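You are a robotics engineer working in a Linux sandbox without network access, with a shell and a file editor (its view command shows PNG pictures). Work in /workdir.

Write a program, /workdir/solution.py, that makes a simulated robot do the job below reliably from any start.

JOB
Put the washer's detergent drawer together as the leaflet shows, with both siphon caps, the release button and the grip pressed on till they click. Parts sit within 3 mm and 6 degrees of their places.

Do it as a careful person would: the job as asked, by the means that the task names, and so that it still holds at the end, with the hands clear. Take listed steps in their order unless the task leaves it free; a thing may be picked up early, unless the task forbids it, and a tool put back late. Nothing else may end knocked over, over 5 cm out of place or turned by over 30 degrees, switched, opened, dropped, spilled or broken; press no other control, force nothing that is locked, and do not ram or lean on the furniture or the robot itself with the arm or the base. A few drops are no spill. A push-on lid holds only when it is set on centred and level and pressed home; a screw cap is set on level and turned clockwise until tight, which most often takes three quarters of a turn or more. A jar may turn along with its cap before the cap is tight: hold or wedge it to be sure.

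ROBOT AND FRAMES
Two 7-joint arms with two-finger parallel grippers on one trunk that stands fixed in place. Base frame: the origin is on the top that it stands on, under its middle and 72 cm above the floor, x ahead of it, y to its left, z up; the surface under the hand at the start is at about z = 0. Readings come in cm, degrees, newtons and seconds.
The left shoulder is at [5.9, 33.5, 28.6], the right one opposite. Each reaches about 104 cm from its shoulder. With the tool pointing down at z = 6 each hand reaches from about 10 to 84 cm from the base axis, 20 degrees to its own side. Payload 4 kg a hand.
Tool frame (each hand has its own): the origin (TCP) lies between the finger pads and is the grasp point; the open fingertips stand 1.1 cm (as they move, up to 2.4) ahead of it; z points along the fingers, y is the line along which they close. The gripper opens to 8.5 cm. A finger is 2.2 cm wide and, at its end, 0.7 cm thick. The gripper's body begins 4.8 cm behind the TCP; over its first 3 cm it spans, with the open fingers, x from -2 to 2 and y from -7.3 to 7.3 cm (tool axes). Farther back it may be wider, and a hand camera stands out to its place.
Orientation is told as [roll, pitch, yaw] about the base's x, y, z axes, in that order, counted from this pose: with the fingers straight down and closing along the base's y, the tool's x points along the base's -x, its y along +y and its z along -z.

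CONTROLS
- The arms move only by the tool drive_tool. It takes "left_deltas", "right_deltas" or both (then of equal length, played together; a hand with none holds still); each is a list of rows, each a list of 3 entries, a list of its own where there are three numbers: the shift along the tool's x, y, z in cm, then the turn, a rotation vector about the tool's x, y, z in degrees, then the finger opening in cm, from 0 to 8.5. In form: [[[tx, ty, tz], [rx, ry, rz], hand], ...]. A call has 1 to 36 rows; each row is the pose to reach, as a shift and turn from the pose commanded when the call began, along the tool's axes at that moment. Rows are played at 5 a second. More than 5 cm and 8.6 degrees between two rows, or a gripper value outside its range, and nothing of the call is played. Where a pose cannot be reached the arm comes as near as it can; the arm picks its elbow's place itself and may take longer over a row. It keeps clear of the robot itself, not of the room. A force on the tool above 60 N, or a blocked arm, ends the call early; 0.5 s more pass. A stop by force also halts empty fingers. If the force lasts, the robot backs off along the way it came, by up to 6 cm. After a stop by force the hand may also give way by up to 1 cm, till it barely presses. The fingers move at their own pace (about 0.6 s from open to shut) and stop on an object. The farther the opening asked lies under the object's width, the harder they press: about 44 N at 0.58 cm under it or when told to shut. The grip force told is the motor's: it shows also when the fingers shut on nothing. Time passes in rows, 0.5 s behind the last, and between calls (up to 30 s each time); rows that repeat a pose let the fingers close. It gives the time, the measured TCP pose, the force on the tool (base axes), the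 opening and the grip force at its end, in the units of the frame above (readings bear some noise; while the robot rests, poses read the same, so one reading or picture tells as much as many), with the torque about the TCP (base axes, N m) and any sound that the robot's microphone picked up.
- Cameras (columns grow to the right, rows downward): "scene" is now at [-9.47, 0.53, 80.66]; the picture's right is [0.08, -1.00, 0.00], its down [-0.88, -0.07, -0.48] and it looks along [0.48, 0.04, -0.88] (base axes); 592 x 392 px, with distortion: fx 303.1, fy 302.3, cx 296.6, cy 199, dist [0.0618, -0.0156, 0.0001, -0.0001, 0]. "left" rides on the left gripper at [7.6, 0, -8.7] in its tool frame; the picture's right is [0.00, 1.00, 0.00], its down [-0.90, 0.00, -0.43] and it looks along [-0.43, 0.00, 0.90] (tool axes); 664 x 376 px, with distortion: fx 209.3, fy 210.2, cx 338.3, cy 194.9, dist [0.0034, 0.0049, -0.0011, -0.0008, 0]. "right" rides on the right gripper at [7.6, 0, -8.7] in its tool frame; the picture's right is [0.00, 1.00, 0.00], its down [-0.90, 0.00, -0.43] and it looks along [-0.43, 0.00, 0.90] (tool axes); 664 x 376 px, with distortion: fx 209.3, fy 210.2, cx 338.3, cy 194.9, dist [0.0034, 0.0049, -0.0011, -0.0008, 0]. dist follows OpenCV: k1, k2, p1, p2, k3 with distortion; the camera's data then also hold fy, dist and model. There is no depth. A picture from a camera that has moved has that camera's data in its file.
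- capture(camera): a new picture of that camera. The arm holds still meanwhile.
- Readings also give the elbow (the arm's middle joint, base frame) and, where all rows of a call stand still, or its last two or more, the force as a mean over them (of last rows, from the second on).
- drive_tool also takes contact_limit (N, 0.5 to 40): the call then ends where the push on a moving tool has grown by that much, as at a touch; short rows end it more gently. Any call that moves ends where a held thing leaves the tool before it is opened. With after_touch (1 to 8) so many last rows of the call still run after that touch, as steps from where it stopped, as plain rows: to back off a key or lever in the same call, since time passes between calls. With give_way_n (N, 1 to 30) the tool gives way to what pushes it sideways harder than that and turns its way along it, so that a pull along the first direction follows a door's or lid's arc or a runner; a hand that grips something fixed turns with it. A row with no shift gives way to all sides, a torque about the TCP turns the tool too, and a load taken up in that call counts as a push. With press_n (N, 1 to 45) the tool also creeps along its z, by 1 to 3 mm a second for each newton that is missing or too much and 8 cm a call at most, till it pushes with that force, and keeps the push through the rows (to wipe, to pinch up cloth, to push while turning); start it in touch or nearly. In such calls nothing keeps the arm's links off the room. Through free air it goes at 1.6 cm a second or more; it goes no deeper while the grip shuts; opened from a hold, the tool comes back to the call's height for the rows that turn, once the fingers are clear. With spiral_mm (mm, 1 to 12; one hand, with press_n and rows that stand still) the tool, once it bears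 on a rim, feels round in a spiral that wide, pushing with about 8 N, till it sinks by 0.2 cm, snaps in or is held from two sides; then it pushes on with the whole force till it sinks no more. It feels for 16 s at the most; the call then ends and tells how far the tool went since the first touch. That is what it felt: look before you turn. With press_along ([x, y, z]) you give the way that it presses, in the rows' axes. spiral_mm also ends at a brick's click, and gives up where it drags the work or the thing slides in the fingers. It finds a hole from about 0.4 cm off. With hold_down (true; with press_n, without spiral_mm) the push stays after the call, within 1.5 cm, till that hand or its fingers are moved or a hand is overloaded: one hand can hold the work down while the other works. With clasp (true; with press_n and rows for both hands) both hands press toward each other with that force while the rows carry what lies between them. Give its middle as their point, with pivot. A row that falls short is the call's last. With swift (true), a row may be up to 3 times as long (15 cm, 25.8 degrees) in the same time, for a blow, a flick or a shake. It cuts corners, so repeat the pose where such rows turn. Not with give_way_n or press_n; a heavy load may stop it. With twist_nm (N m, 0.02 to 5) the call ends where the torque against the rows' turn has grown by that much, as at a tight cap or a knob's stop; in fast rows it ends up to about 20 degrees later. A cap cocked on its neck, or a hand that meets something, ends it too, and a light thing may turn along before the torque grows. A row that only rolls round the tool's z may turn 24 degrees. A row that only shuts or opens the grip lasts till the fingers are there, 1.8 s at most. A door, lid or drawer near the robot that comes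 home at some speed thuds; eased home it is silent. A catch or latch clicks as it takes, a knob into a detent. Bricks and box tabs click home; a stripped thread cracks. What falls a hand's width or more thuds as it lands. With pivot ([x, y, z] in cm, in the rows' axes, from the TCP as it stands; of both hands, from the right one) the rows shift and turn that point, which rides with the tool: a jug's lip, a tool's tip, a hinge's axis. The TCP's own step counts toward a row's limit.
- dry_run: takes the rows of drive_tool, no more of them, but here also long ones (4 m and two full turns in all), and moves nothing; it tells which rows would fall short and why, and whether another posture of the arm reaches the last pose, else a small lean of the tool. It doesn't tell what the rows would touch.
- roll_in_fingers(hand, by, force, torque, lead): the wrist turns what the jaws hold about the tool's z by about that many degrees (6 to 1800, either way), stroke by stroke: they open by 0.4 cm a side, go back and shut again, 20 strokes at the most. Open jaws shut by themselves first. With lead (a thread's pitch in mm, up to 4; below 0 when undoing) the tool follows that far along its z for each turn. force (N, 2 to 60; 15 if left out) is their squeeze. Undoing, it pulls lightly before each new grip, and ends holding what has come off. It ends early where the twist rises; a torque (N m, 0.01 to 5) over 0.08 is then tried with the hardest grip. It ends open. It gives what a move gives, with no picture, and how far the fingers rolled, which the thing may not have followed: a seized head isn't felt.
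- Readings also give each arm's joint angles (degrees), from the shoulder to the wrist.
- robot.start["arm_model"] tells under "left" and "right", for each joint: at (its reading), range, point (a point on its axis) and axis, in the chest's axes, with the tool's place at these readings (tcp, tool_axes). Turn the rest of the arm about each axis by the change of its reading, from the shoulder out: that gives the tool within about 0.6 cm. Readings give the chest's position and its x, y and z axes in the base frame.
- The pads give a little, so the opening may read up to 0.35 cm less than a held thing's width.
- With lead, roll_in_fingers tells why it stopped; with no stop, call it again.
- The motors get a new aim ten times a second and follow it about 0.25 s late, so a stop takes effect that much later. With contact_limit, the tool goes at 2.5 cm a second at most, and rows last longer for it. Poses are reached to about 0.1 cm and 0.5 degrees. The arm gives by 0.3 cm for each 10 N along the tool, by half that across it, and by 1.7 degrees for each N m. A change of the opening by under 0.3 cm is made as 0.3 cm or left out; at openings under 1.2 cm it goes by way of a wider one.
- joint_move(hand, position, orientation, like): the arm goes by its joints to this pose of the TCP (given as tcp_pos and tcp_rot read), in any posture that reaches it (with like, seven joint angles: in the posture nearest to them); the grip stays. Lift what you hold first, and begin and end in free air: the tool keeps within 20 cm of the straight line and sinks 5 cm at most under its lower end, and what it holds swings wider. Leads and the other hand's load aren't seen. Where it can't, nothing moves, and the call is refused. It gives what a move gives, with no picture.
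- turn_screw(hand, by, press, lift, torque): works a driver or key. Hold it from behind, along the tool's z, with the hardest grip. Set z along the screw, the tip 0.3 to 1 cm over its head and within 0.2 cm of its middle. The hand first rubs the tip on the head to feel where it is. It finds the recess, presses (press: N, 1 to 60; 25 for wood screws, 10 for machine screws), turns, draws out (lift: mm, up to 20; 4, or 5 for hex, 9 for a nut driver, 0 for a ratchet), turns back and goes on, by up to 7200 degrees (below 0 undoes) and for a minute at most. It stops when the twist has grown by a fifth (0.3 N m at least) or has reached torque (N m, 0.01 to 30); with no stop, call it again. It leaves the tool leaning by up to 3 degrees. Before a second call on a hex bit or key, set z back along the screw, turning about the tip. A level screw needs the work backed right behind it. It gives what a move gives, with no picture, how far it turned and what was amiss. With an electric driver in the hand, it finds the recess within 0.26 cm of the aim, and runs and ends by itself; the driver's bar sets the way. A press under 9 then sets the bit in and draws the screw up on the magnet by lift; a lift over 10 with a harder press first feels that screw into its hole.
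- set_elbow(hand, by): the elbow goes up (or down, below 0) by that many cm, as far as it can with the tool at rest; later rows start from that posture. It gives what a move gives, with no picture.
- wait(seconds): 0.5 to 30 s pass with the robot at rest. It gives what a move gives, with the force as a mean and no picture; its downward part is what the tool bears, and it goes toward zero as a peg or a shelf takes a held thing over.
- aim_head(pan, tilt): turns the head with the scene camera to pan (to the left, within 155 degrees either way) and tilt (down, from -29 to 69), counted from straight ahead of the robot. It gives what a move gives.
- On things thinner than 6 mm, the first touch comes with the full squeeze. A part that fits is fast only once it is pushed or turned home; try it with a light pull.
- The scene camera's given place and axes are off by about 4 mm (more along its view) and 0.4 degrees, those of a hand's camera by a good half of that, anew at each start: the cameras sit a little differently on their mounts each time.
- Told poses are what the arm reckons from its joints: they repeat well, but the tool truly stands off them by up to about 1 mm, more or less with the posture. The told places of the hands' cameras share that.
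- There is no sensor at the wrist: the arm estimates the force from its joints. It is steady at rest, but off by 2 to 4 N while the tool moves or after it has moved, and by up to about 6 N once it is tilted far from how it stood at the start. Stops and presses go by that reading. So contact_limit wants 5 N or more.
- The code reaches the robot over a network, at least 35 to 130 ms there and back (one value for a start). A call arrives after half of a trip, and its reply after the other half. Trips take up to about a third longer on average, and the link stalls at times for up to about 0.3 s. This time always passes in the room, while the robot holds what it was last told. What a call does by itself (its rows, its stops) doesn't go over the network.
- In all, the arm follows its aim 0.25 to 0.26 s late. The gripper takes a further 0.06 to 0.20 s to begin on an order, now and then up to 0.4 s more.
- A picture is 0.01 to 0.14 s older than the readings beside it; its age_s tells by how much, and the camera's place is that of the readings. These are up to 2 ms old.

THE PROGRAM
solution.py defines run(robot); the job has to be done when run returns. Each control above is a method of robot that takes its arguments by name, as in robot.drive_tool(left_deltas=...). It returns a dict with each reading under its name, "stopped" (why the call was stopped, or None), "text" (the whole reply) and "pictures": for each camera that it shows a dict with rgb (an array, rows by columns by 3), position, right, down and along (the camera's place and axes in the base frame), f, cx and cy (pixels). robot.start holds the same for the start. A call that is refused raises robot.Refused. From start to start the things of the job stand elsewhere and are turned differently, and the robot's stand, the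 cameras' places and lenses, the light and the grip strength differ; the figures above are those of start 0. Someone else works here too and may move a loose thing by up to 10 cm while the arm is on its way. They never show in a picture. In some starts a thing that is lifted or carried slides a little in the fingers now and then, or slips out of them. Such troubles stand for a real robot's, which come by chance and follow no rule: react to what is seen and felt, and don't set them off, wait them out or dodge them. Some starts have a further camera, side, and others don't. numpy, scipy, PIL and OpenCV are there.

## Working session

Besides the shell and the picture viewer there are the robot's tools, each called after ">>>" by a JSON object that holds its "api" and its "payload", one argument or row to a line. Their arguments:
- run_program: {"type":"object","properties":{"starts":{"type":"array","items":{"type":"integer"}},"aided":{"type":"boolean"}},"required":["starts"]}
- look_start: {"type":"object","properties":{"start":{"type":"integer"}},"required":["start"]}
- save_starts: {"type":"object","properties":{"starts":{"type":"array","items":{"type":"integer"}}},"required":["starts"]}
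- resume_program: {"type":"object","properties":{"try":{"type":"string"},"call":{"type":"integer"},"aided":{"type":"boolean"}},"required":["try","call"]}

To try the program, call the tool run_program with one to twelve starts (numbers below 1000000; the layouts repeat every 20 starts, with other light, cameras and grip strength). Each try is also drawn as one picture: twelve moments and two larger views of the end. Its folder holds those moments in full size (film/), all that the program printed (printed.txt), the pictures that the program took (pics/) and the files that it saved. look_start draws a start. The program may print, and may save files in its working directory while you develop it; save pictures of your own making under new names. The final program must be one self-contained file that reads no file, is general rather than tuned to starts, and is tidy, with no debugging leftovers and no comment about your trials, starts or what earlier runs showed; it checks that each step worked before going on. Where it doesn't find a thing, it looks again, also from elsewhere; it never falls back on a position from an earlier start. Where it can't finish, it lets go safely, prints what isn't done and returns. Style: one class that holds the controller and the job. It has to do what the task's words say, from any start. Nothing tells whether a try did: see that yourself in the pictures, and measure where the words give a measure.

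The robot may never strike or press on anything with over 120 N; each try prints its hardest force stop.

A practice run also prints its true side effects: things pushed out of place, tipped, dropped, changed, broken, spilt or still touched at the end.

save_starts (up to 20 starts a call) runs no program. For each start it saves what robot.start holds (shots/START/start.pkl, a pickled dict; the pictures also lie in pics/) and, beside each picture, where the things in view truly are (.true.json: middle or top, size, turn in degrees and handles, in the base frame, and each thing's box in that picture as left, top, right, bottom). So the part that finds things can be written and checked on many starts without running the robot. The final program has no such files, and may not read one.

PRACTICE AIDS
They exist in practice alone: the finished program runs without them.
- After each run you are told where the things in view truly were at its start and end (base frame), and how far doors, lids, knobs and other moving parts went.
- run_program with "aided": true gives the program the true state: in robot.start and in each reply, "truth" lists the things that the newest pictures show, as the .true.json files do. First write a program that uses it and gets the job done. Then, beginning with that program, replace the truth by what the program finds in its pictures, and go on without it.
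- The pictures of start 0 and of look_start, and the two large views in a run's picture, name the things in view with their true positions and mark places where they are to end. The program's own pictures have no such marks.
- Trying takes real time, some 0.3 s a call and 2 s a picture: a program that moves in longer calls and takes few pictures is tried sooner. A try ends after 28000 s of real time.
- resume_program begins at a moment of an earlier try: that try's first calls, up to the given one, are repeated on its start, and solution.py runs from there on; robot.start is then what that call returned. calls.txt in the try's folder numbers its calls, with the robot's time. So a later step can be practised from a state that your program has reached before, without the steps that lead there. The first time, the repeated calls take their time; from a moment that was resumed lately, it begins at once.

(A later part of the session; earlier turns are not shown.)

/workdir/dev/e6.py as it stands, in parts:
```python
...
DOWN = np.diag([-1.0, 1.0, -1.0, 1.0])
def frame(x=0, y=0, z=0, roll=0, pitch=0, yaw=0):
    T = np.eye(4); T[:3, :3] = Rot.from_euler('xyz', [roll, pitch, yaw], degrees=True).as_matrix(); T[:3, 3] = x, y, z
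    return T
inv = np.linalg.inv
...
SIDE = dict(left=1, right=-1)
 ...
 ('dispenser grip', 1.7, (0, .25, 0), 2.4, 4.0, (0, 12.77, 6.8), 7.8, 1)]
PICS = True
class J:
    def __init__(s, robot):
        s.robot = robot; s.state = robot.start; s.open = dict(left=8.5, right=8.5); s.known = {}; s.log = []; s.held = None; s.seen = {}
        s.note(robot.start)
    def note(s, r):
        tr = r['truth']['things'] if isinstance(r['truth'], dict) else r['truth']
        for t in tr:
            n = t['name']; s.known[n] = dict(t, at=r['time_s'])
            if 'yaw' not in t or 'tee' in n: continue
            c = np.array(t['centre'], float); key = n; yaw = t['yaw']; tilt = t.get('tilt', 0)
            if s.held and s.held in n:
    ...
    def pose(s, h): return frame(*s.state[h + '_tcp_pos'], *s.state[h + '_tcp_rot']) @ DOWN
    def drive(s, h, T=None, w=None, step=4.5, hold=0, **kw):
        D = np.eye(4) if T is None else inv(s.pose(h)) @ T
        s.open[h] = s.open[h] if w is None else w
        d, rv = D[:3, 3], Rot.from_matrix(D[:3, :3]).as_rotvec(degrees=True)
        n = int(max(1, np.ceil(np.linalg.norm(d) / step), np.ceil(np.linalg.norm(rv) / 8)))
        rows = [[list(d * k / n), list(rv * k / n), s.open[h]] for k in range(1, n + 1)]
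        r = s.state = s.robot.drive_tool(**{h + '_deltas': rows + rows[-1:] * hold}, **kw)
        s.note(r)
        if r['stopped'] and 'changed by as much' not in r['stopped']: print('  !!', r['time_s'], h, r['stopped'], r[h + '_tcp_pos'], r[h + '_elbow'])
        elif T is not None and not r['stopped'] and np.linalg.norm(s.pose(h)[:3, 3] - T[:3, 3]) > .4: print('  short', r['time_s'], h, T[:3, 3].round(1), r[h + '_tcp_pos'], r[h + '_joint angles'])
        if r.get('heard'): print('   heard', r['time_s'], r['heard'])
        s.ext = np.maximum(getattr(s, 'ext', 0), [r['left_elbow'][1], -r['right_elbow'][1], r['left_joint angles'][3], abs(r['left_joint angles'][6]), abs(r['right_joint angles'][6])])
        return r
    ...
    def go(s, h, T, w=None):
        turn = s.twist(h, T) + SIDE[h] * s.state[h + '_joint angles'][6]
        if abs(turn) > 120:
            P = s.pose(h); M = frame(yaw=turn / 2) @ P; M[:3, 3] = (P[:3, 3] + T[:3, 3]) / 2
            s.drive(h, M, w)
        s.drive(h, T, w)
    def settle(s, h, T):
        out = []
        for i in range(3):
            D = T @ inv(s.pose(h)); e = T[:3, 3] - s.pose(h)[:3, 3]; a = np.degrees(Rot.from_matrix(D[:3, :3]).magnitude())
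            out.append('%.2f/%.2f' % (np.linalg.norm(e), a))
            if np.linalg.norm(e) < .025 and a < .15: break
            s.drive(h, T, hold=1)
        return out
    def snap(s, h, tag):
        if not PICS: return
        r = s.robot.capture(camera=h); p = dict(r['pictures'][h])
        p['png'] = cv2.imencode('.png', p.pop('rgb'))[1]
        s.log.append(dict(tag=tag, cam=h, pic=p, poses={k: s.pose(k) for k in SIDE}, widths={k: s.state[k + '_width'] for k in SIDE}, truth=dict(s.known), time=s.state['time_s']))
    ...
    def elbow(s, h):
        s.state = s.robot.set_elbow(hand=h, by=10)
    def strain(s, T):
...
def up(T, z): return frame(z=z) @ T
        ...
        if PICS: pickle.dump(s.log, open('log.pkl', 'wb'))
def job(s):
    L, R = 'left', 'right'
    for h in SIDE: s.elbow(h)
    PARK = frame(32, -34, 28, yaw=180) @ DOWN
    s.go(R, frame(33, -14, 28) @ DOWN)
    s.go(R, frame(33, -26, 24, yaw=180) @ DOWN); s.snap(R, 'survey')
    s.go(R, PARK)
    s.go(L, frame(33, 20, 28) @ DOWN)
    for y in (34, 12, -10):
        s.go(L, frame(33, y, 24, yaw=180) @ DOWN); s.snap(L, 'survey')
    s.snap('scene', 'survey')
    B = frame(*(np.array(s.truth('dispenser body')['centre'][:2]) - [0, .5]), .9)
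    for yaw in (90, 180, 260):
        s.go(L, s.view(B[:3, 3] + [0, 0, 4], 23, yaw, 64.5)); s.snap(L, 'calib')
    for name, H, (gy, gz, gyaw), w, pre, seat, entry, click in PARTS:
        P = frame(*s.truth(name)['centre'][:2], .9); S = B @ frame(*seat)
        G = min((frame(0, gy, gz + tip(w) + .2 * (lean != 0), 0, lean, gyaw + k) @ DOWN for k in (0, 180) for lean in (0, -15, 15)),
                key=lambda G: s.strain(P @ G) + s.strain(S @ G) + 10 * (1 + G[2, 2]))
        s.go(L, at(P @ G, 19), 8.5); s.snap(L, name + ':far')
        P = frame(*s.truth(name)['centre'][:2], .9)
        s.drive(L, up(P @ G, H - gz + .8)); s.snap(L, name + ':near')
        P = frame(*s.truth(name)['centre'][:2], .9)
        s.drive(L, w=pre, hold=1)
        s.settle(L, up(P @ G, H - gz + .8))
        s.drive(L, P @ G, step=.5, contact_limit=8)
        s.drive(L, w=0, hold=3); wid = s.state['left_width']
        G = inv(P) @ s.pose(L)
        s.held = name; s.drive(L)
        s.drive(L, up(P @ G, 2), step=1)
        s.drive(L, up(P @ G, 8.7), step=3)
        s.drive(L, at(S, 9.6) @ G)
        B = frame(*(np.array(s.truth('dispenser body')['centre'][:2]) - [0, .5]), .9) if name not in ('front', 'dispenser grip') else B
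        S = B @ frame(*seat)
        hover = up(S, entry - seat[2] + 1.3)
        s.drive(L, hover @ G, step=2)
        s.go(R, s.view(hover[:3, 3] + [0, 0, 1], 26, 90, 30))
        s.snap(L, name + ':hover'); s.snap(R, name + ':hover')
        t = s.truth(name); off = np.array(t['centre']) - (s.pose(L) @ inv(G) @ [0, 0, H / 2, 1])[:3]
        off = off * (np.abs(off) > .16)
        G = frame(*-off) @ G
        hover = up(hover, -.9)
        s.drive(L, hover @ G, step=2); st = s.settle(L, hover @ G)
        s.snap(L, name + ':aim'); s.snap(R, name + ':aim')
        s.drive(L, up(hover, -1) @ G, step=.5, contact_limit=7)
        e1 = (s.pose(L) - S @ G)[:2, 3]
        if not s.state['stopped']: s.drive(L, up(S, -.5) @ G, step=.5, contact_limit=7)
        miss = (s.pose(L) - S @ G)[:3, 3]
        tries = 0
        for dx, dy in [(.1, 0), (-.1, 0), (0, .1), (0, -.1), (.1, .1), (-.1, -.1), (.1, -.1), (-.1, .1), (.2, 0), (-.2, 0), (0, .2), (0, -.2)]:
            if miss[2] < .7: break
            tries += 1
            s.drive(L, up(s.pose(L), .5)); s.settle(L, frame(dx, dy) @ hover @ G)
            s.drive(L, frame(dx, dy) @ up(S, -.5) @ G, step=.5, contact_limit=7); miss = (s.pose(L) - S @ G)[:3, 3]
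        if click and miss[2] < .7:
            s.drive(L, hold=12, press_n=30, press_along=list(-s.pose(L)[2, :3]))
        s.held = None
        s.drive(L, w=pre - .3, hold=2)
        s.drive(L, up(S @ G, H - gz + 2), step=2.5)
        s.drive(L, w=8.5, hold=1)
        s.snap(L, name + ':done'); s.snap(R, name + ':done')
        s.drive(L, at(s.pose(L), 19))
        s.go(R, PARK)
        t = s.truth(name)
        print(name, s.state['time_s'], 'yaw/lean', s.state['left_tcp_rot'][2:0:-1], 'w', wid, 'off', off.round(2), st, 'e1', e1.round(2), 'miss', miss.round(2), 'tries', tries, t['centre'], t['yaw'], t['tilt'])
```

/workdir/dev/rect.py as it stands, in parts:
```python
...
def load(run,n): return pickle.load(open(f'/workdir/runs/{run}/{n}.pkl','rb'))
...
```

View /workdir/tmp/a.png

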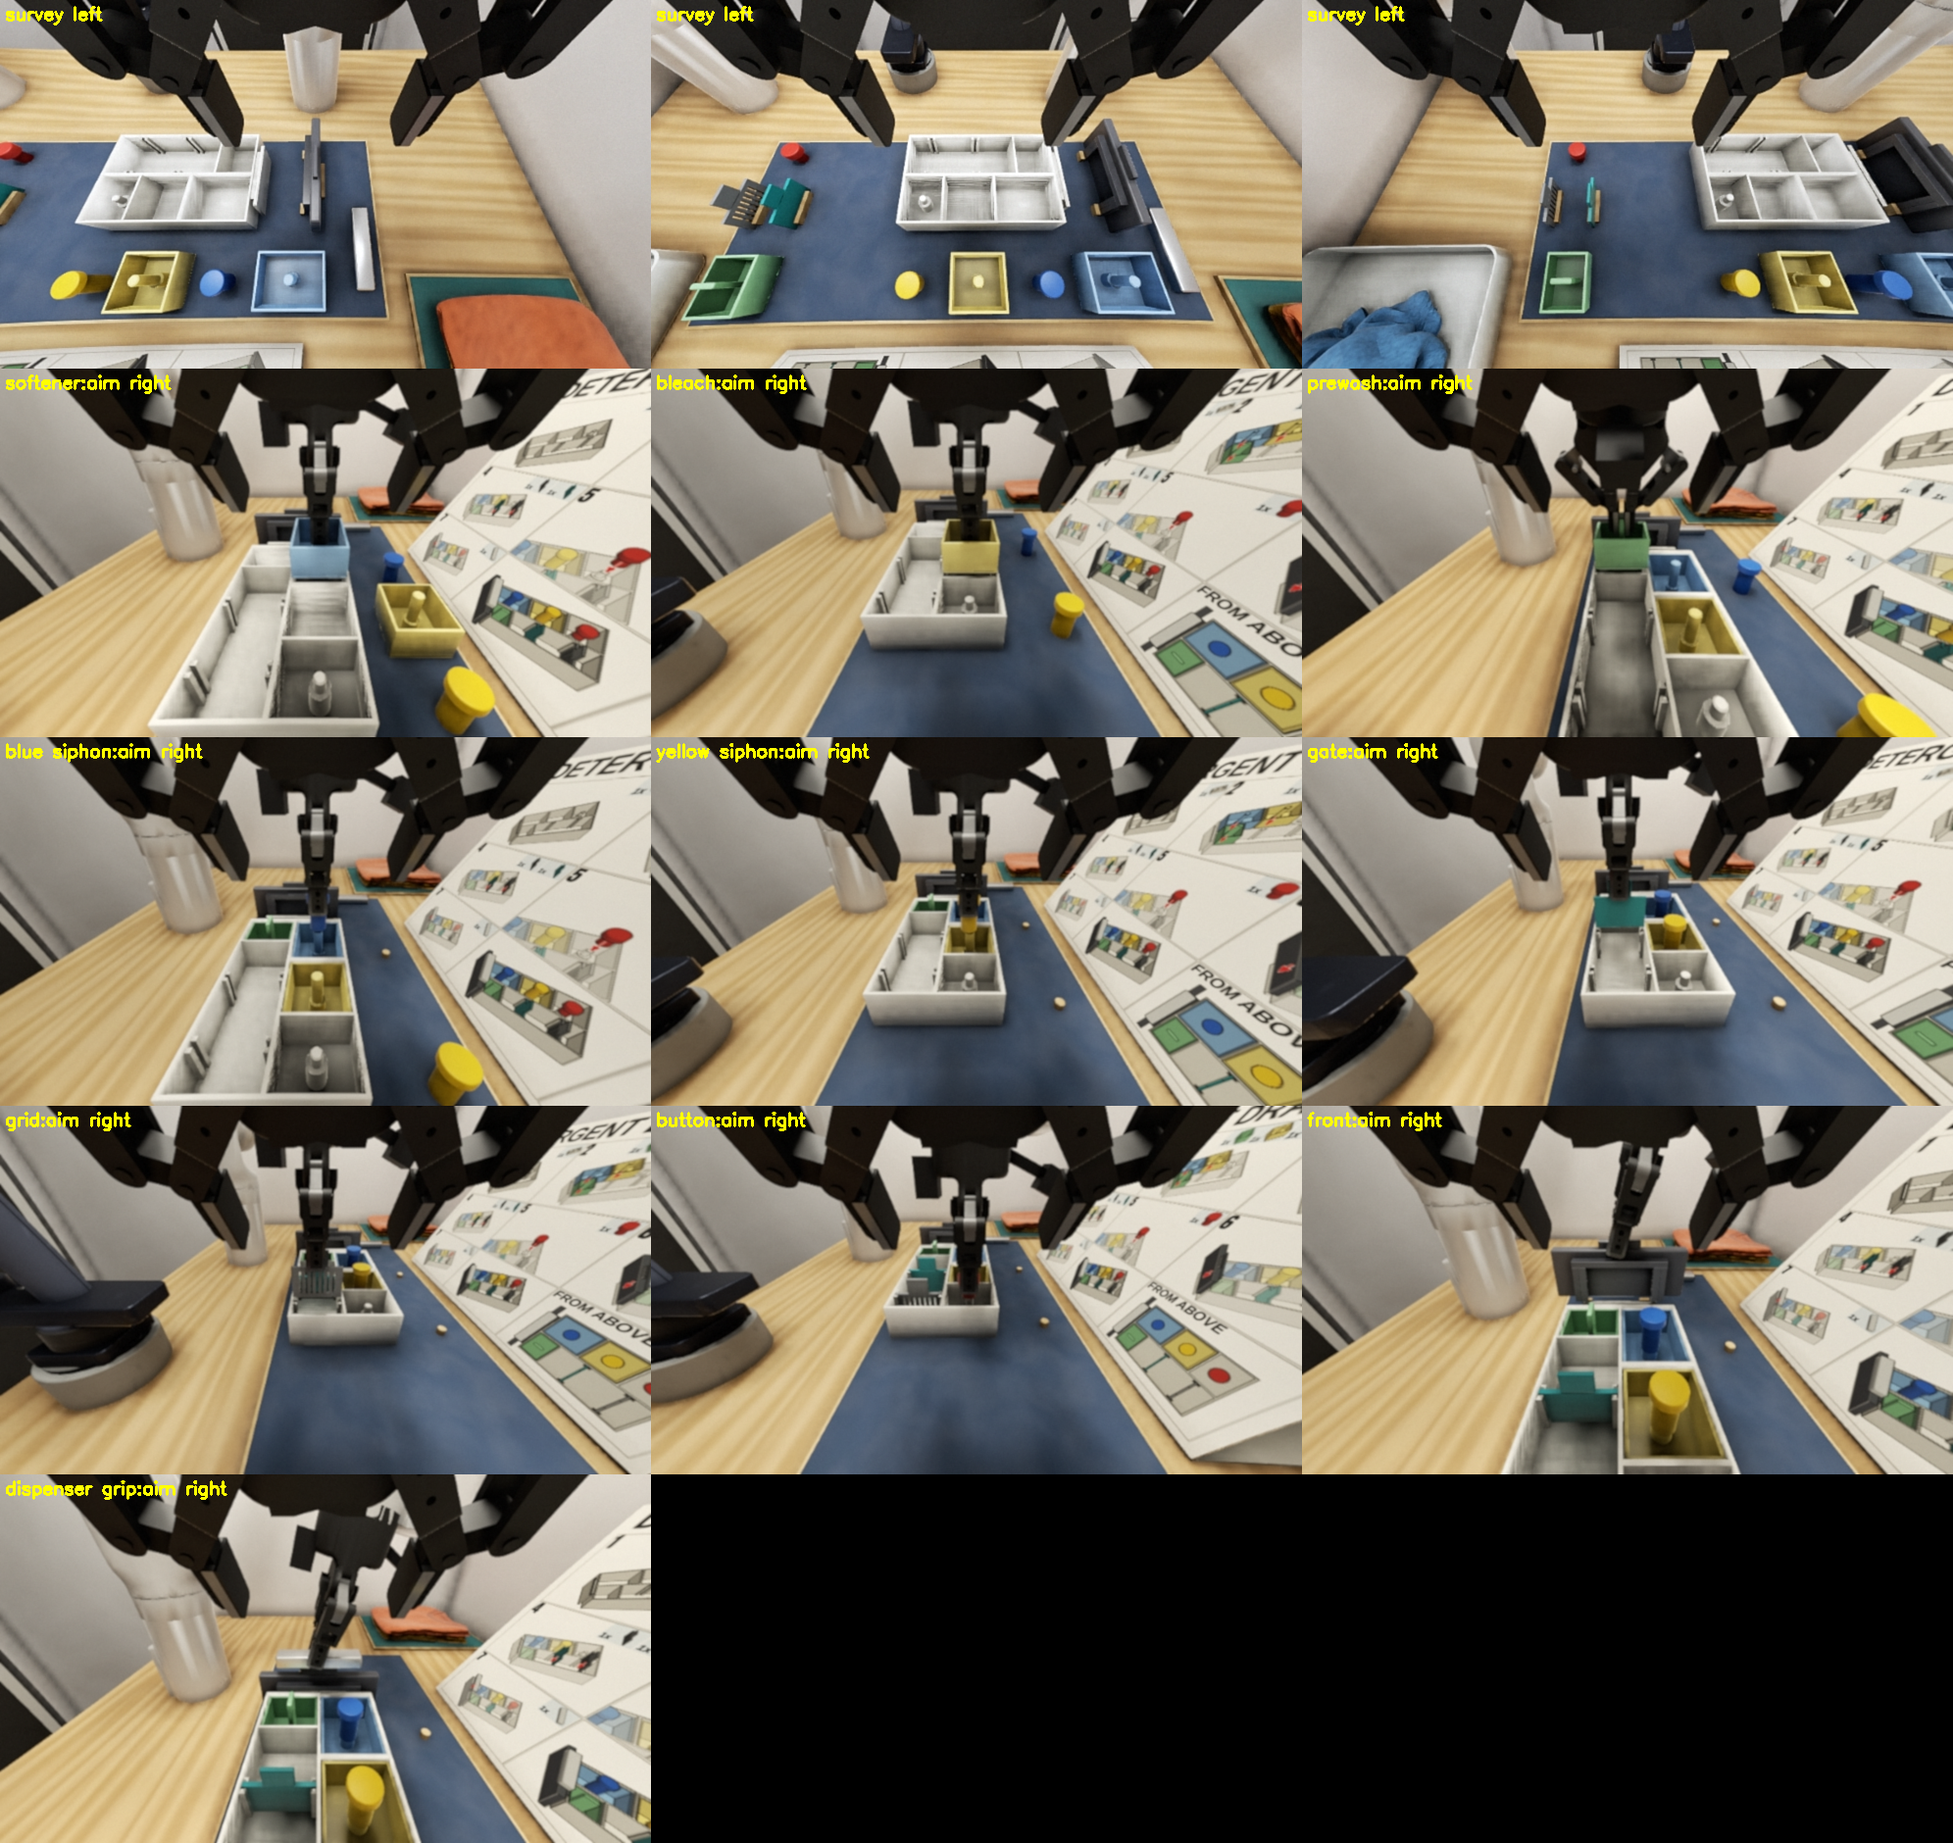

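```bash
cd /workdir && python3 - <<'E'
s=open('dev/e6.py').read()
s=s[:s.index('def job(s):')].replace('PICS = True','PICS = False')
open('dev/j.py','w').write(s)
open('solution.py','w').write(s+'''
def job(s):
    L='left'
    s.go('right', frame(32,-34,28)@DOWN)
    s.elbow(L)
    T=frame(30,15,16,yaw=180)@DOWN
    def e(tag,T):
        P=s.pose(L); print(tag,((P-T)[:3,3]*10).round(1),Rot.from_matrix((P@inv(T))[:3,:3]).as_rotvec(degrees=True).round(1),s.state['time_s'],s.state['left_force'])
    def raw(d,n=1,hold=0,**k):
        d=s.pose(L)[:3,:3].T@np.array(d,float)
        rows=[[list(d*i/n),[0,0,0],8.5] for i in range(1,n+1)]
        s.state=s.robot.drive_tool(left_deltas=rows+rows[-1:]*hold,**k)
    s.go(L,T); e('go',T)
    for i in range(3): raw([0,0,0]); e('still',T)
    s.state=s.robot.wait(seconds=2); e('wait',T)
    for i in range(5): raw([.03,0,0]); e('+x.3',T)
    for i in range(5): raw([-.03,0,0]); e('-x.3',T)
    for i in range(4): raw([0,.05,0],hold=4); e('+y.5 hold',T)
    for i in range(4): raw([0,-.05,0],hold=4); e('-y.5 hold',T)
    for i in range(4): raw([0,0,-.2]); e('-z2',T)
    for i in range(3): raw([0,0,-.2],contact_limit=7); e('-z2 cl',T)
    for i in range(3): raw([0,0,-.4],n=4,hold=2); e('-z4 slow',T)
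    for i in range(6): s.drive(L,T,hold=1); e('corr',T)
''')
E
```

```text
(no output)
```

>>> {"api": "run_program", "payload": {
  "starts": [26],
  "aided": true
}}

```text
start 26: the program ran to its end; ended at 62 s after 43 calls; force stops 0; side effects: none; picture: runs/009_start26/film.png
truly, at the start (base frame, cm): softener insert middle [40.7, 30.5, 3.7], turned -90.0 degrees; bleach insert middle [40.7, 13.0, 3.7], turned -90.0 degrees; prewash insert middle [40.7, -16.5, 4.0], turned -90.0 degrees; liquid gate middle [30.5, -14.0, 4.2], turned -90.0 degrees; outlet grid middle [30.5, -20.0, 4.2], turned -90.0 degrees; dispenser front middle [26.3, 33.0, 4.7], turned -90.0 degrees; blue siphon cap middle [41.0, 21.5, 3.3], turned -90.0 degrees; yellow siphon cap middle [41.0, 4.8, 3.3], turned -90.0 degrees; release button middle [21.5, -17.0, 2.5], turned -90.0 degrees; dispenser grip middle [36.5, 40.0, 1.8], turned -90.0 degrees; detergent drawer leaflet middle [57.4, 11.0, 13.3], turned -90.0 degrees; dispenser body middle [27.0, 14.0, 3.4], turned -90.0 degrees; blue work board middle [31.5, 10.0, 1.1], turned -90.0 degrees; blue sun tee middle [52.7, -38.1, 3.5], its own corners (two of the hem, then the upper outer ends) [[43.5, -35.9, 0.5], [61.7, -34.0, 0.6], [57.6, -37.5, 0.5], [48.8, -39.3, 0.5]], the middle of its top edge [59.1, -41.1, 1.5], 19% lying open; laundry tray middle [52.5, -37.0, 2.5], turned -180.0 degrees
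truly, at the end (base frame, cm): softener insert middle [40.7, 30.5, 3.7], turned -90.0 degrees; bleach insert middle [40.7, 13.0, 3.7], turned -90.0 degrees; prewash insert middle [40.7, -16.5, 4.0], turned -90.0 degrees; liquid gate middle [30.5, -14.0, 4.2], turned -90.0 degrees; outlet grid middle [30.5, -20.0, 4.2], turned -90.0 degrees; dispenser front middle [26.3, 33.0, 4.7], turned -90.0 degrees; blue siphon cap middle [41.0, 21.5, 3.3], turned -90.0 degrees; yellow siphon cap middle [41.0, 4.8, 3.3], turned -90.0 degrees; release button middle [21.5, -17.0, 2.5], turned -90.0 degrees; dispenser grip middle [36.5, 40.0, 1.8], turned -90.0 degrees; dispenser body middle [27.0, 14.0, 3.4], turned -90.0 degrees; blue work board middle [31.5, 10.0, 1.1], turned -90.0 degrees; detergent drawer leaflet middle [57.4, 11.0, 13.3], turned -90.0 degrees; blue sun tee middle [52.7, -38.1, 3.5], its own corners (two of the hem, then the upper outer ends) [[43.5, -35.9, 0.5], [61.7, -34.0, 0.6], [57.6, -37.5, 0.5], [48.8, -39.3, 0.5]], the middle of its top edge [59.1, -41.1, 1.5], 19% lying open; laundry tray middle [52.5, -37.0, 2.5], turned -180.0 degrees
  !! 12.6 right stopped in row 17 (right hand): the arm was blocked (upper arm on something outside); the commanded pose is now the measured one [33.4, -32.06, 28.75] [5.8, -42.21, 69.71]
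go [ 0.3  0.2 -0.3] [ 0.  -0.1  0.2] 19.3 [0.5, 0.1, 0.9]
still [ 0.4  0.2 -0.6] [0. 0. 0.] 20.1 [-0.1, -0.2, 1.3]
still [ 0.4  0.2 -0.6] [0. 0. 0.] 20.9 [-0.1, -0.4, 1.5]
still [ 0.4  0.2 -0.6] [0. 0. 0.] 21.7 [0.0, -0.2, 1.4]
wait [ 0.4  0.2 -0.6] [0. 0. 0.] 24.3 [0.1, -0.3, 1.2]
+x.3 [ 0.4  0.2 -0.6] [0. 0. 0.] 25.1 [0.0, -0.4, 1.3]
+x.3 [ 0.4  0.2 -0.6] [0. 0. 0.] 25.9 [0.1, -0.4, 1.3]
+x.3 [ 1.4  1.  -0.7] [0. 0. 0.] 26.7 [-0.2, -0.5, 1.5]
+x.3 [ 1.3  0.9 -0.8] [0. 0. 0.] 27.5 [0.0, -0.5, 1.7]
+x.3 [ 1.3  0.9 -0.7] [0. 0. 0.] 28.3 [-0.1, -0.6, 1.4]
-x.3 [ 1.3  0.9 -0.7] [0. 0. 0.] 29.1 [-0.2, -0.5, 1.5]
-x.3 [ 1.3  0.9 -0.7] [0. 0. 0.] 29.9 [-0.2, -0.5, 1.4]
-x.3 [ 1.3  0.9 -0.7] [0. 0. 0.] 30.6 [-0.1, -0.5, 1.5]
-x.3 [ 0.1  0.3 -0.8] [0. 0. 0.] 31.4 [-0.7, -0.3, 1.0]
-x.3 [ 0.2  0.4 -0.7] [0. 0. 0.] 32.2 [-0.7, -0.4, 1.0]
+y.5 hold [ 0.   1.4 -0.9] [0. 0. 0.] 33.9 [-0.8, 0.1, 0.5]
+y.5 hold [ 0.   1.4 -1. ] [0. 0. 0.] 35.5 [-0.7, 0.0, 0.5]
+y.5 hold [ 0.4  2.8 -0.8] [0. 0. 0.] 37.0 [-0.6, -0.6, 0.2]
+y.5 hold [ 0.4  2.8 -0.8] [0. 0. 0.] 38.6 [-0.5, -0.7, 0.2]
-y.5 hold [ 0.4  2.8 -0.8] [0. 0. 0.] 40.2 [-0.6, -0.8, 0.1]
-y.5 hold [-0.1  1.2 -1. ] [0. 0. 0.] 41.8 [0.2, 0.8, -0.6]
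-y.5 hold [-0.1  1.2 -0.9] [0. 0. 0.] 43.4 [0.1, 0.8, -0.5]
-y.5 hold [ 0.3  0.5 -1. ] [0. 0. 0.] 45.0 [0.1, 0.0, -0.5]
-z2 [ 0.   0.3 -3. ] [0. 0. 0.] 45.8 [-0.2, -0.3, 0.0]
-z2 [ 0.3  0.6 -4.5] [0. 0. 0.] 46.6 [0.0, 0.3, 1.2]
-z2 [ 0.1  0.6 -7.1] [0. 0. 0.] 47.4 [0.0, 0.3, 0.7]
-z2 [ 0.   0.7 -9. ] [0. 0. 0.] 48.2 [-0.2, -0.4, 1.7]
-z2 cl [  0.1   0.5 -10.5] [0. 0. 0.] 49.0 [-0.9, 0.6, 1.3]
-z2 cl [  0.2   0.6 -12.6] [0. 0. 0.] 49.8 [-0.4, -0.1, 0.6]
-z2 cl [  0.3   0.6 -14.9] [0. 0. 0.] 50.6 [-0.6, 1.1, 1.0]
-z4 slow [  0.4   0.4 -18.7] [0. 0. 0.] 52.4 [-0.8, -0.6, 2.1]
-z4 slow [  0.    0.8 -22.3] [0. 0. 0.] 54.2 [0.4, 0.3, 0.6]
-z4 slow [  0.2   0.7 -27.3] [0. 0. 0.] 56.0 [0.5, 0.2, 2.1]
corr [-0.4  0.   1.1] [-0.1 -0.3 -0. ] 57.0 [-0.3, -1.4, -0.2]
corr [-0.2 -0.1 -0.7] [ 0.  -0.2  0. ] 58.0 [-0.8, 0.6, 0.0]
corr [ 1.   0.  -0.1] [0.  0.2 0. ] 59.0 [0.0, 0.6, 1.0]
corr [ 0.1 -0.3  0. ] [0.  0.2 0. ] 60.0 [0.6, 0.7, 0.2]
corr [-0.4  0.5 -0.1] [ 0.3 -0.3  0. ] 61.0 [0.0, -0.2, 1.5]
corr [ 0.4 -0.5 -0.1] [0.  0.2 0. ] 62.0 [-0.5, 0.4, 1.6]
extremes [ 34.    42.21 125.1  146.7  115.5 ]
```

```bash
cd /workdir && python3 - <<'E'
import cv2,pickle,numpy as np
L=pickle.load(open('runs/008_start26/log.pkl','rb')); rows=[]
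for cam in('left','right'):
    ims=[]
    for n in('blue siphon','yellow siphon','button','grid'):
        e=[e for e in L if e['tag']==n+':aim' and e['cam']==cam][0]
        a=cv2.imdecode(e['pic']['png'],1)[::-1,::-1,::-1]
        a=a[100:220,270:380] if cam=='left' else a[130:250,270:380]
        a=(255*(a/255)**.7).astype('u1')
        ims.append(cv2.resize(a,None,fx=4,fy=4,interpolation=cv2.INTER_CUBIC))
    rows.append(np.hstack(ims))
cv2.imwrite('tmp/a.png',np.vstack(rows))
E
```

```text
(no output)
```

View /workdir/tmp/a.png

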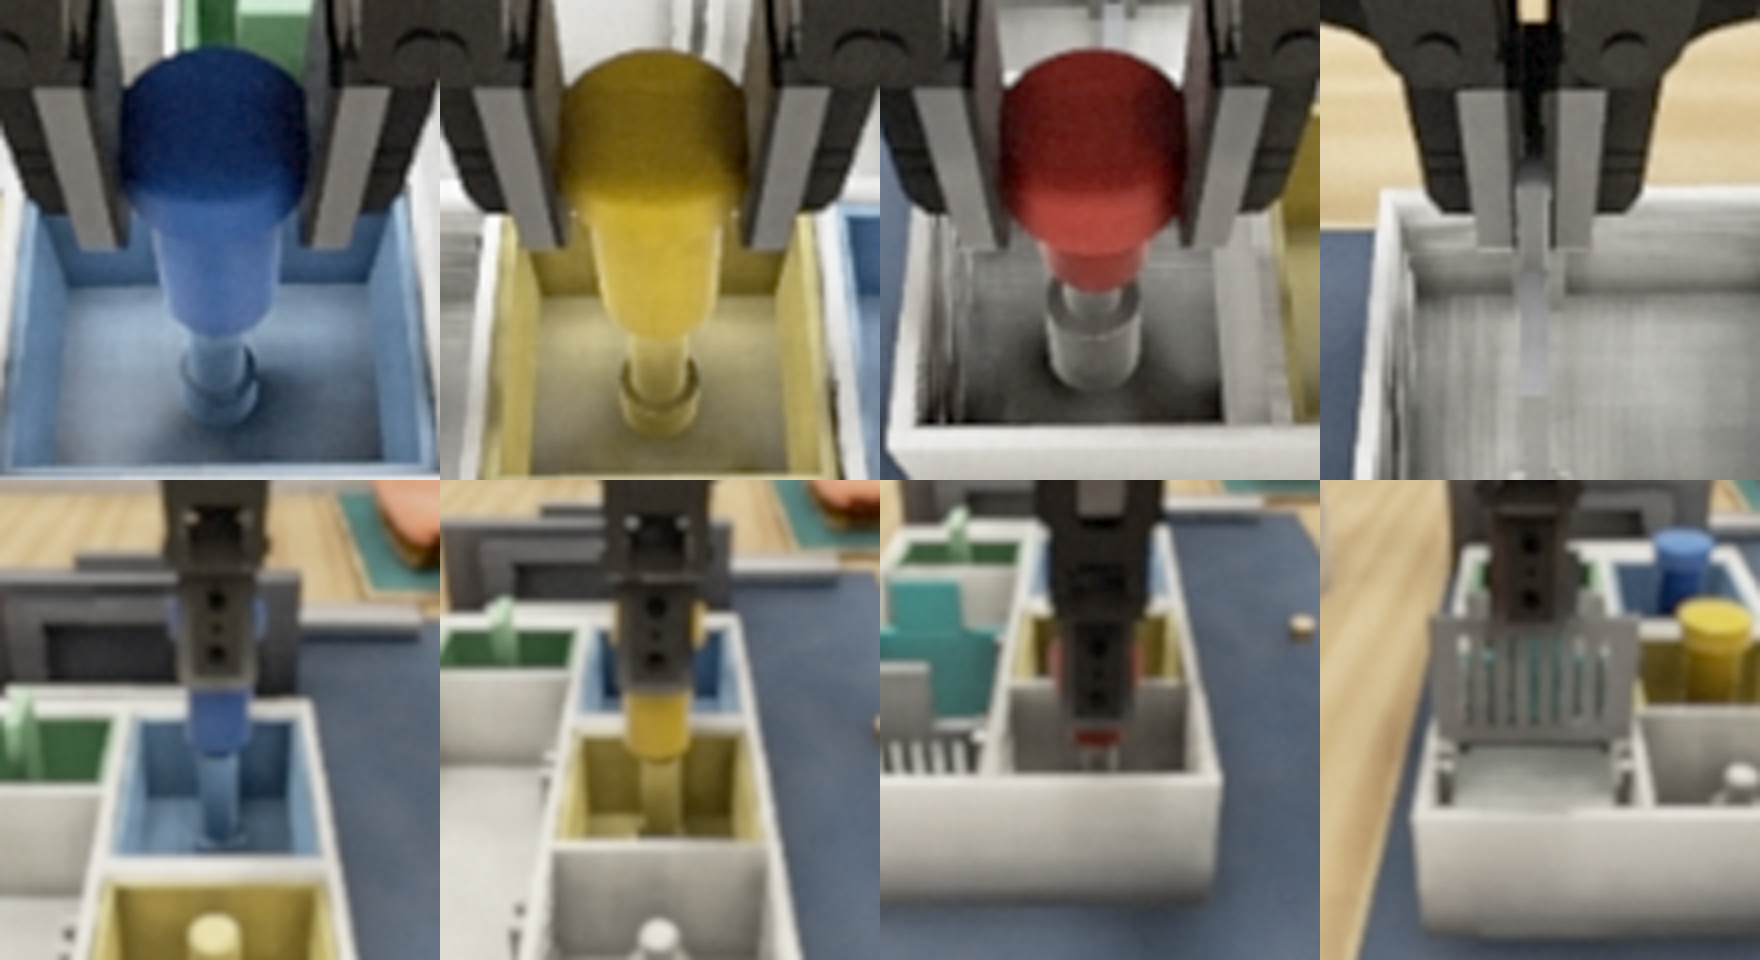

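```bash
cd /workdir && python3 - <<'E'
s=open('dev/e6.py').read()
s=s.replace("""        s.note(robot.start)
""","""        s.note(robot.start); s.aim = {h: s.pose(h) for h in SIDE}
""")
s=s.replace("D = np.eye(4) if T is None else inv(s.pose(h)) @ T","D = np.eye(4) if T is None else inv(s.aim[h]) @ T")
s=s.replace("""        s.note(r)
        if r['stopped'] and""","""        s.note(r)
        A = s.aim[h] @ D; E = inv(A) @ s.pose(h); g = 1 if r['stopped'] or np.linalg.norm(E[:3, 3]) > .25 else .4 if n > 1 or np.linalg.norm(d) > .15 else .1
        E[:3, 3] *= g; E[:3, :3] = Rot.from_rotvec(g * Rot.from_matrix(E[:3, :3]).as_rotvec()).as_matrix(); s.aim[h] = A @ E
        if r['right_elbow'][1] < -38: print('  elbow', r['time_s'], r['right_elbow'], r['right_tcp_pos'])
        if r['stopped'] and""")
s=s.replace("        if r.get('heard'): print('   heard', r['time_s'], r['heard'])","        if r.get('heard'): s.heard += ' ' + str(r['heard'])")
s=s.replace("class J:\n","class J:\n    heard = ''\n")
s=s.replace("s.state = s.robot.set_elbow(hand=h, by=10)","s.state = s.robot.set_elbow(hand=h, by=10); s.aim[h] = s.pose(h)")
s=s.replace("""    PARK = frame(32, -34, 28, yaw=180) @ DOWN
    s.go(R, frame(33, -14, 28) @ DOWN)
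    s.go(R, frame(33, -26, 24, yaw=180) @ DOWN); s.snap(R, 'survey')
""","""    PARK = frame(24, -32, 35, yaw=90) @ DOWN
    s.go(R, frame(38, -16, 30, yaw=-100) @ DOWN)
    s.go(R, frame(33, -26, 24, yaw=180) @ DOWN); s.snap(R, 'survey')
""")
s=s.replace("s.go(L, frame(33, 20, 28) @ DOWN)","s.go(L, frame(38, 16, 30, yaw=100) @ DOWN)")
s=s.replace("s.settle(L, up(P @ G, H - gz + .8))\n","pass\n")
s=s.replace("st = s.settle(L, hover @ G)","st = (s.pose(L) - hover @ G)[:2, 3].round(2)")
s=s.replace("s.drive(L, up(s.pose(L), .5)); s.settle(L, frame(dx, dy) @ hover @ G)","s.drive(L, up(s.pose(L), .5)); s.drive(L, frame(dx, dy, .3) @ hover @ G)")
s=s.replace("""            s.drive(L, hold=12, press_n=30, press_along=list(-s.pose(L)[2, :3]))
""","""            for f in (20, 32, 45):
                if 'snap' in s.heard: break
                s.drive(L, hold=8, press_n=f, press_along=list(-s.pose(L)[2, :3])); s.heard += ' p%d' % f
""")
s=s.replace("s.drive(L, w=pre - .3, hold=2)","s.drive(L, w=pre - .3, hold=2); s.aim[L] = s.pose(L)")
s=s.replace("elif T is not None and not r['stopped'] and np.linalg.norm(s.pose(h)[:3, 3] - T[:3, 3]) > .4","elif T is not None and not r['stopped'] and np.linalg.norm(s.pose(h)[:2, 3] - T[:2, 3]) > .4")
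s=s.replace("""        print(name, s.state['time_s'], 'yaw/lean', s.state['left_tcp_rot'][2:0:-1], 'w', wid, 'off', off.round(2), st, 'e1', e1.round(2), 'miss', miss.round(2), 'tries', tries, t['centre'], t['yaw'], t['tilt'])
""","""        s.log.append(dict(tag='stat', cam='', name=name, wid=wid, off=off, st=st, e1=e1, miss=miss, tries=tries, heard=s.heard, end=t))
        if tries or miss[2] > .3 or (click and 'snap' not in s.heard): print(name, s.state['time_s'], 'miss', miss.round(2), 'tries', tries, s.heard, t['centre'], t['tilt'])
        s.heard = ''
""")
open('dev/e7.py','w').write(s); open('solution.py','w').write(s)
E
```

```text
(no output)
```

>>> {"api": "run_program", "payload": {
  "starts": [27,28,29,30,31,32,33,34,35,36,37,38],
  "aided": true
}}

```text
start 27: the program ran to its end; ended at 345 s after 297 calls; force stops 0; side effects: none; picture: runs/010_start27/film.png
truly, at the start (base frame, cm): softener insert middle [40.7, 30.5, 3.7], turned -90.0 degrees; bleach insert middle [40.7, 13.0, 3.7], turned -90.0 degrees; prewash insert middle [40.7, -16.5, 4.0], turned -90.0 degrees; liquid gate middle [30.5, -14.0, 4.2], turned -90.0 degrees; outlet grid middle [30.5, -20.0, 4.2], turned -90.0 degrees; dispenser front middle [26.3, 33.0, 4.7], turned -90.0 degrees; blue siphon cap middle [41.0, 21.5, 3.3], turned -90.0 degrees; yellow siphon cap middle [41.0, 4.8, 3.3], turned -90.0 degrees; release button middle [21.5, -17.0, 2.5], turned -90.0 degrees; dispenser grip middle [36.5, 40.0, 1.8], turned -90.0 degrees; detergent drawer leaflet middle [58.3, 10.0, 13.3], turned -90.0 degrees; dispenser body middle [27.0, 14.0, 3.4], turned -90.0 degrees; blue work board middle [31.5, 10.0, 1.1], turned -90.0 degrees; blue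 sun tee middle [52.6, -38.2, 3.5], its own corners (two of the hem, then the upper outer ends) [[43.5, -35.9, 0.5], [61.7, -34.0, 0.6], [57.6, -37.5, 0.5], [48.8, -39.4, 0.5]], the middle of its top edge [59.1, -41.2, 1.5], 19% lying open; laundry tray middle [52.5, -37.0, 2.5], turned 180.0 degrees; folded orange tee middle [53.5, 56.5, 4.0], turned -89.0 degrees
truly, at the end (base frame, cm): softener insert middle [30.4, 19.7, 4.1], turned -90.0 degrees; bleach insert middle [30.5, 11.7, 4.1], turned -90.0 degrees; prewash insert middle [23.6, 21.4, 4.4], turned -90.0 degrees; liquid gate middle [23.7, 12.8, 4.6], turned -90.0 degrees; outlet grid middle [23.7, 5.8, 4.6], turned -90.0 degrees; dispenser front middle [27.1, 25.6, 4.9], turned -90.0 degrees; blue siphon cap middle [30.4, 19.7, 5.7], turned -90.0 degrees; yellow siphon cap middle [30.5, 11.7, 5.7], turned -90.0 degrees; release button middle [30.5, 5.3, 5.5], turned -90.0 degrees; dispenser grip middle [27.1, 26.2, 8.5], turned -90.0 degrees; dispenser body middle [27.0, 13.8, 3.4], turned -90.0 degrees; blue work board middle [31.5, 10.0, 1.1], turned -90.0 degrees; detergent drawer leaflet middle [58.3, 10.0, 13.3], turned -90.0 degrees; blue sun tee middle [52.6, -38.2, 3.5], its own corners (two of the hem, then the upper outer ends) [[43.5, -35.9, 0.5], [61.7, -34.0, 0.6], [57.6, -37.5, 0.5], [48.8, -39.4, 0.5]], the middle of its top edge [59.1, -41.2, 1.5], 19% lying open; folded orange tee middle [53.5, 56.5, 4.0], turned -89.0 degrees; laundry tray middle [52.5, -37.0, 2.5], turned 180.0 degrees
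button 279.1 miss [ 0.05 -0.01  0.13] tries 1  p20 snap p32 [30.5, 5.3, 5.5] 0
extremes [ 37.49  34.79 138.8  156.3  140.5 ]

start 28: the program ran to its end; ended at 383 s after 317 calls; force stops 0; side effects: none; picture: runs/010_start28/film.png
truly, at the start (base frame, cm): softener insert middle [40.7, 30.5, 3.7], turned -90.0 degrees; bleach insert middle [40.7, 13.0, 3.7], turned -90.0 degrees; prewash insert middle [40.7, -16.5, 4.0], turned -90.0 degrees; liquid gate middle [30.5, -14.0, 4.2], turned -90.0 degrees; outlet grid middle [30.5, -20.0, 4.2], turned -90.0 degrees; dispenser front middle [26.3, 33.0, 4.7], turned -90.0 degrees; blue siphon cap middle [41.0, 21.5, 3.3], turned -90.0 degrees; yellow siphon cap middle [41.0, 4.8, 3.3], turned -90.0 degrees; release button middle [21.5, -17.0, 2.5], turned -90.0 degrees; dispenser grip middle [36.5, 40.0, 1.8], turned -90.0 degrees; detergent drawer leaflet middle [57.8, 11.5, 13.3], turned -92.0 degrees; dispenser body middle [27.0, 14.0, 3.4], turned -90.0 degrees; blue work board middle [31.5, 10.0, 1.1], turned -90.0 degrees; blue sun tee middle [52.7, -38.1, 3.5], its own corners (two of the hem, then the upper outer ends) [[43.5, -35.9, 0.5], [61.7, -34.0, 0.6], [57.6, -37.5, 0.5], [48.8, -39.3, 0.5]], the middle of its top edge [59.1, -41.1, 1.5], 19% lying open; laundry tray middle [52.5, -37.0, 2.5], turned -180.0 degrees
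truly, at the end (base frame, cm): softener insert middle [41.9, 33.3, 3.7], turned -90.0 degrees; bleach insert middle [30.6, 12.0, 4.1], turned -90.0 degrees; prewash insert middle [23.7, 21.5, 4.4], turned -90.0 degrees; liquid gate middle [23.7, 13.0, 4.6], turned -90.0 degrees; outlet grid middle [23.7, 6.0, 4.6], turned -90.0 degrees; dispenser front middle [27.2, 25.8, 4.9], turned -90.0 degrees; blue siphon cap middle [30.6, 19.9, 3.7], turned -90.0 degrees; yellow siphon cap middle [30.6, 12.0, 5.7], turned -90.0 degrees; release button middle [30.6, 5.5, 5.5], turned -90.0 degrees; dispenser grip middle [27.2, 26.4, 8.5], turned -90.0 degrees; dispenser body middle [27.1, 14.0, 3.4], turned -90.0 degrees; blue work board middle [31.5, 10.0, 1.1], turned -90.0 degrees; detergent drawer leaflet middle [57.8, 11.5, 13.3], turned -92.0 degrees; folded orange tee middle [53.5, 56.6, 4.0], turned -89.0 degrees; blue sun tee middle [52.7, -38.1, 3.5], its own corners (two of the hem, then the upper outer ends) [[43.5, -35.9, 0.5], [61.7, -34.0, 0.6], [57.6, -37.5, 0.5], [48.8, -39.3, 0.5]], the middle of its top edge [59.1, -41.1, 1.5], 19% lying open; folded yellow tee middle [54.5, 57.0, 1.9], turned -91.0 degrees
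 20.9]
  ## 59.5 softener insertH [ 23.6 -28.9  17.    0.    0. ] -> [ 23.6 -28.7  14.3   0.    0. ] w 0.0 tcp [18.28, 4.55, 17.84]
  ## 60.2 softener insertH [ 23.6 -28.7  14.3   0.    0. ] -> [ 23.5 -28.8  14.7   0.    0. ] w 0.0 tcp [18.3, 4.56, 18.35]
  ## 61.8 softener insertH [ 23.5 -28.8  14.7   0.    0. ] -> [ 23.9 -28.8  17.    0.    0. ] w 0.0 tcp [17.99, 4.6, 20.87]
  ## 64.3 softener insertH [ 23.9 -28.8  17.    0.    0. ] -> [ 23.8 -28.7  13.6   0.    0. ] w 0.0 tcp [18.01, 4.65, 17.28]
  ## 65.1 softener insertH [ 23.8 -28.7  13.6   0.    0. ] -> [ 23.9 -28.8  14.    0.    0. ] w 0.0 tcp [17.98, 4.59, 17.77]
  ## 65.9 softener insertH [ 23.9 -28.8  14.    0.    0. ] -> [ 23.7 -28.7  17.1   0.    0. ] w 0.0 tcp [18.17, 4.7, 20.91]
  ## 68.7 softener insertH [ 23.7 -28.7  17.1   0.    0. ] -> [ 23.8 -28.6  13.1   0.    0. ] w 0.0 tcp [18.07, 4.7, 16.77]
  ## 69.5 softener insertH [ 23.8 -28.6  13.1   0.    0. ] -> [ 23.9 -28.6  13.6   0.    0. ] w 0.0 tcp [18.08, 4.61, 17.29]
  ## 70.3 softener insertH [ 23.9 -28.6  13.6   0.    0. ] -> [ 23.6 -28.8  17.1   0.    0. ] w 0.0 tcp [18.14, 4.58, 20.87]
  ## 73.0 softener insertH [ 23.6 -28.8  17.1   0.    0. ] -> [ 23.4 -29.   13.1   0.    0. ] w 0.0 tcp [18.23, 4.47, 16.73]
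  ## 73.8 softener insertH [ 23.4 -29.   13.1   0.    0. ] -> [ 23.6 -29.   13.5   0.    0. ] w 0.0 tcp [18.19, 4.45, 17.24]
  ## 74.6 softener insertH [ 23.6 -29.   13.5   0.    0. ] -> [ 23.7 -28.6  17.1   0.    0. ] w 0.0 tcp [18.18, 4.79, 20.88]
  ## 77.6 softener insertH [ 23.7 -28.6  17.1   0.    0. ] -> [ 23.8 -28.5  12.7   0.    0. ] w 0.0 tcp [18.2, 4.69, 16.29]
  ## 78.4 softener insertH [ 23.8 -28.5  12.7   0.    0. ] -> [ 23.8 -28.5  13.1   0.    0. ] w 0.0 tcp [18.22, 4.73, 16.74]
  ## 79.2 softener insertH [ 23.8 -28.5  13.1   0.    0. ] -> [ 23.8 -29.   16.9   0.    0. ] w 0.0 tcp [18.08, 4.49, 20.86]
  ## 82.3 softener insertH [ 23.8 -29.   16.9   0.    0. ] -> [ 23.8 -28.8  12.4   0.    0. ] w 0.0 tcp [18.12, 4.53, 16.01]
  short 90.2 right [ 24. -32.  35.] [25.28, -33.1, 31.68] [-17.3, -15.8, -7.6, 117.5, -5.6, 78.6, -77.7]
softener 90.2 miss [-0.01 -0.08  0.44] tries 6  [41.9, 33.3, 3.7] 0
  ## 184.4 blue siphon capH [-0.   0.   2.9  0.   0. ] -> [-0.1  0.   1.8  0.   0. ] w 2.77 tcp [30.71, 19.9, 5.37]
blue siphon 193.5 miss [-0.04 -0.02 -0.52] tries 0  p20 p32 p45 [30.6, 19.9, 3.7] 0
button 321.1 miss [-0.01 -0.01  0.16] tries 1  p20 snap p32 [30.6, 5.5, 5.5] 0
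extremes [ 44.61  35.   137.7  155.6  143.  ]

start 29: the program ran to its end; ended at 352 s after 298 calls; force stops 0; side effects: none; picture: runs/010_start29/film.png
truly, at the start (base frame, cm): softener insert middle [40.7, 30.5, 3.7], turned -90.0 degrees; bleach insert middle [40.7, 13.0, 3.7], turned -90.0 degrees; prewash insert middle [40.7, -16.5, 4.0], turned -90.0 degrees; liquid gate middle [30.5, -14.0, 4.2], turned -90.0 degrees; outlet grid middle [30.5, -20.0, 4.2], turned -90.0 degrees; dispenser front middle [26.3, 33.0, 4.7], turned -90.0 degrees; blue siphon cap middle [41.0, 21.5, 3.3], turned -90.0 degrees; yellow siphon cap middle [41.0, 4.8, 3.3], turned -90.0 degrees; release button middle [21.5, -17.0, 2.5], turned -90.0 degrees; dispenser grip middle [36.5, 40.0, 1.8], turned -90.0 degrees; detergent drawer leaflet middle [56.8, 7.3, 13.3], turned -90.0 degrees; dispenser body middle [27.0, 14.0, 3.4], turned -90.0 degrees; blue work board middle [31.5, 10.0, 1.1], turned -90.0 degrees; blue sun tee middle [52.7, -38.1, 3.5], its own corners (two of the hem, then the upper outer ends) [[43.5, -35.9, 0.5], [61.7, -34.0, 0.6], [57.6, -37.5, 0.5], [48.8, -39.3, 0.5]], the middle of its top edge [59.1, -41.1, 1.5], 19% lying open; laundry tray middle [52.5, -37.0, 2.5], turned -180.0 degrees
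truly, at the end (base frame, cm): softener insert middle [31.2, 17.3, 4.1], turned -94.0 degrees; bleach insert middle [30.7, 9.4, 4.1], turned -94.0 degrees; prewash insert middle [24.5, 19.5, 4.4], turned -94.0 degrees; liquid gate middle [23.9, 10.9, 4.6], turned -94.0 degrees; outlet grid middle [23.4, 3.9, 4.6], turned -94.0 degrees; dispenser front middle [27.0, 25.8, 4.7], turned -90.0 degrees; blue siphon cap middle [31.2, 17.3, 5.7], turned -93.0 degrees; yellow siphon cap middle [30.7, 9.4, 5.7], turned -93.0 degrees; release button middle [30.3, 2.9, 5.6], turned -70.0 degrees; dispenser grip middle [27.0, 26.3, 8.4], turned -90.0 degrees; dispenser body middle [27.4, 11.7, 3.4], turned -94.0 degrees; blue work board middle [31.5, 10.0, 1.1], turned -90.0 degrees; detergent drawer leaflet middle [56.8, 7.3, 13.3], turned -90.0 degrees; folded orange tee middle [53.5, 56.6, 4.0], turned -89.0 degrees; blue sun tee middle [52.7, -38.1, 3.5], its own corners (two of the hem, then the upper outer ends) [[43.5, -35.9, 0.5], [61.7, -34.0, 0.6], [57.6, -37.5, 0.5], [48.8, -39.3, 0.5]], the middle of its top edge [59.1, -41.1, 1.5], 19% lying open; folded yellow tee middle [54.5, 57.0, 1.9], turned -91.0 degrees
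  ## 279.6 release buttonH [0.1 0.  2.2 0.  0. ] -> [-0.1  0.   0.6  0.   1. ] w 2.77 tcp [30.55, 5.43, 6.09]
  ## 283.0 softener insert [ 30.5  19.8   4.1 -90.    0. ] -> [ 30.7  19.5   6.  -91.   10. ] w 3.25 tcp [30.23, 5.49, 9.86]
  ## 283.0 bleach insert [ 30.5  11.8   4.1 -90.    0. ] -> [ 30.5  11.5   6.9 -91.   10. ] w 3.25 tcp [30.23, 5.49, 9.86]
  ## 283.0 prewash insert [ 23.7  21.6   4.4 -90.    0. ] -> [ 23.8  21.2   5.2 -91.   10. ] w 3.25 tcp [30.23, 5.49, 9.86]
  ## 283.0 liquid gate [ 23.6  13.    4.6 -90.    0. ] -> [ 23.6  12.7   6.3 -91.   10. ] w 3.25 tcp [30.23, 5.49, 9.86]
  ## 283.0 outlet grid [ 23.6   5.9   4.6 -90.    0. ] -> [ 23.6   5.7   7.2 -91.   11. ] w 3.25 tcp [30.23, 5.49, 9.86]
  ## 283.0 blue siphon cap [ 30.5  19.8   5.7 -90.    0. ] -> [ 30.4  19.6   7.6 -90.   10. ] w 3.25 tcp [30.23, 5.49, 9.86]
  ## 283.0 yellow siphon cap [ 30.5  11.8   5.7 -90.    0. ] -> [ 30.3  11.7   8.5 -91.   10. ] w 3.25 tcp [30.23, 5.49, 9.86]
  ## 283.0 release button [ 30.4   5.5   5.5 -90.    0. ] -> [ 30.2   5.4   9.  -91.   10. ] w 3.25 tcp [30.23, 5.49, 9.86]
  ## 283.0 dispenser body [ 27.   14.    3.4 -90.    0. ] -> [ 27.2  13.5   5.5 -91.   10. ] w 3.25 tcp [30.23, 5.49, 9.86]
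  ## 284.6 softener insert [ 30.7  19.5   6.  -91.   10. ] -> [ 31.2  17.3   4.1 -94.    0. ] w 8.48 tcp [30.21, 5.53, 9.96]
  ## 284.6 bleach insert [ 30.5  11.5   6.9 -91.   10. ] -> [ 30.7   9.4   4.1 -94.    0. ] w 8.48 tcp [30.21, 5.53, 9.96]
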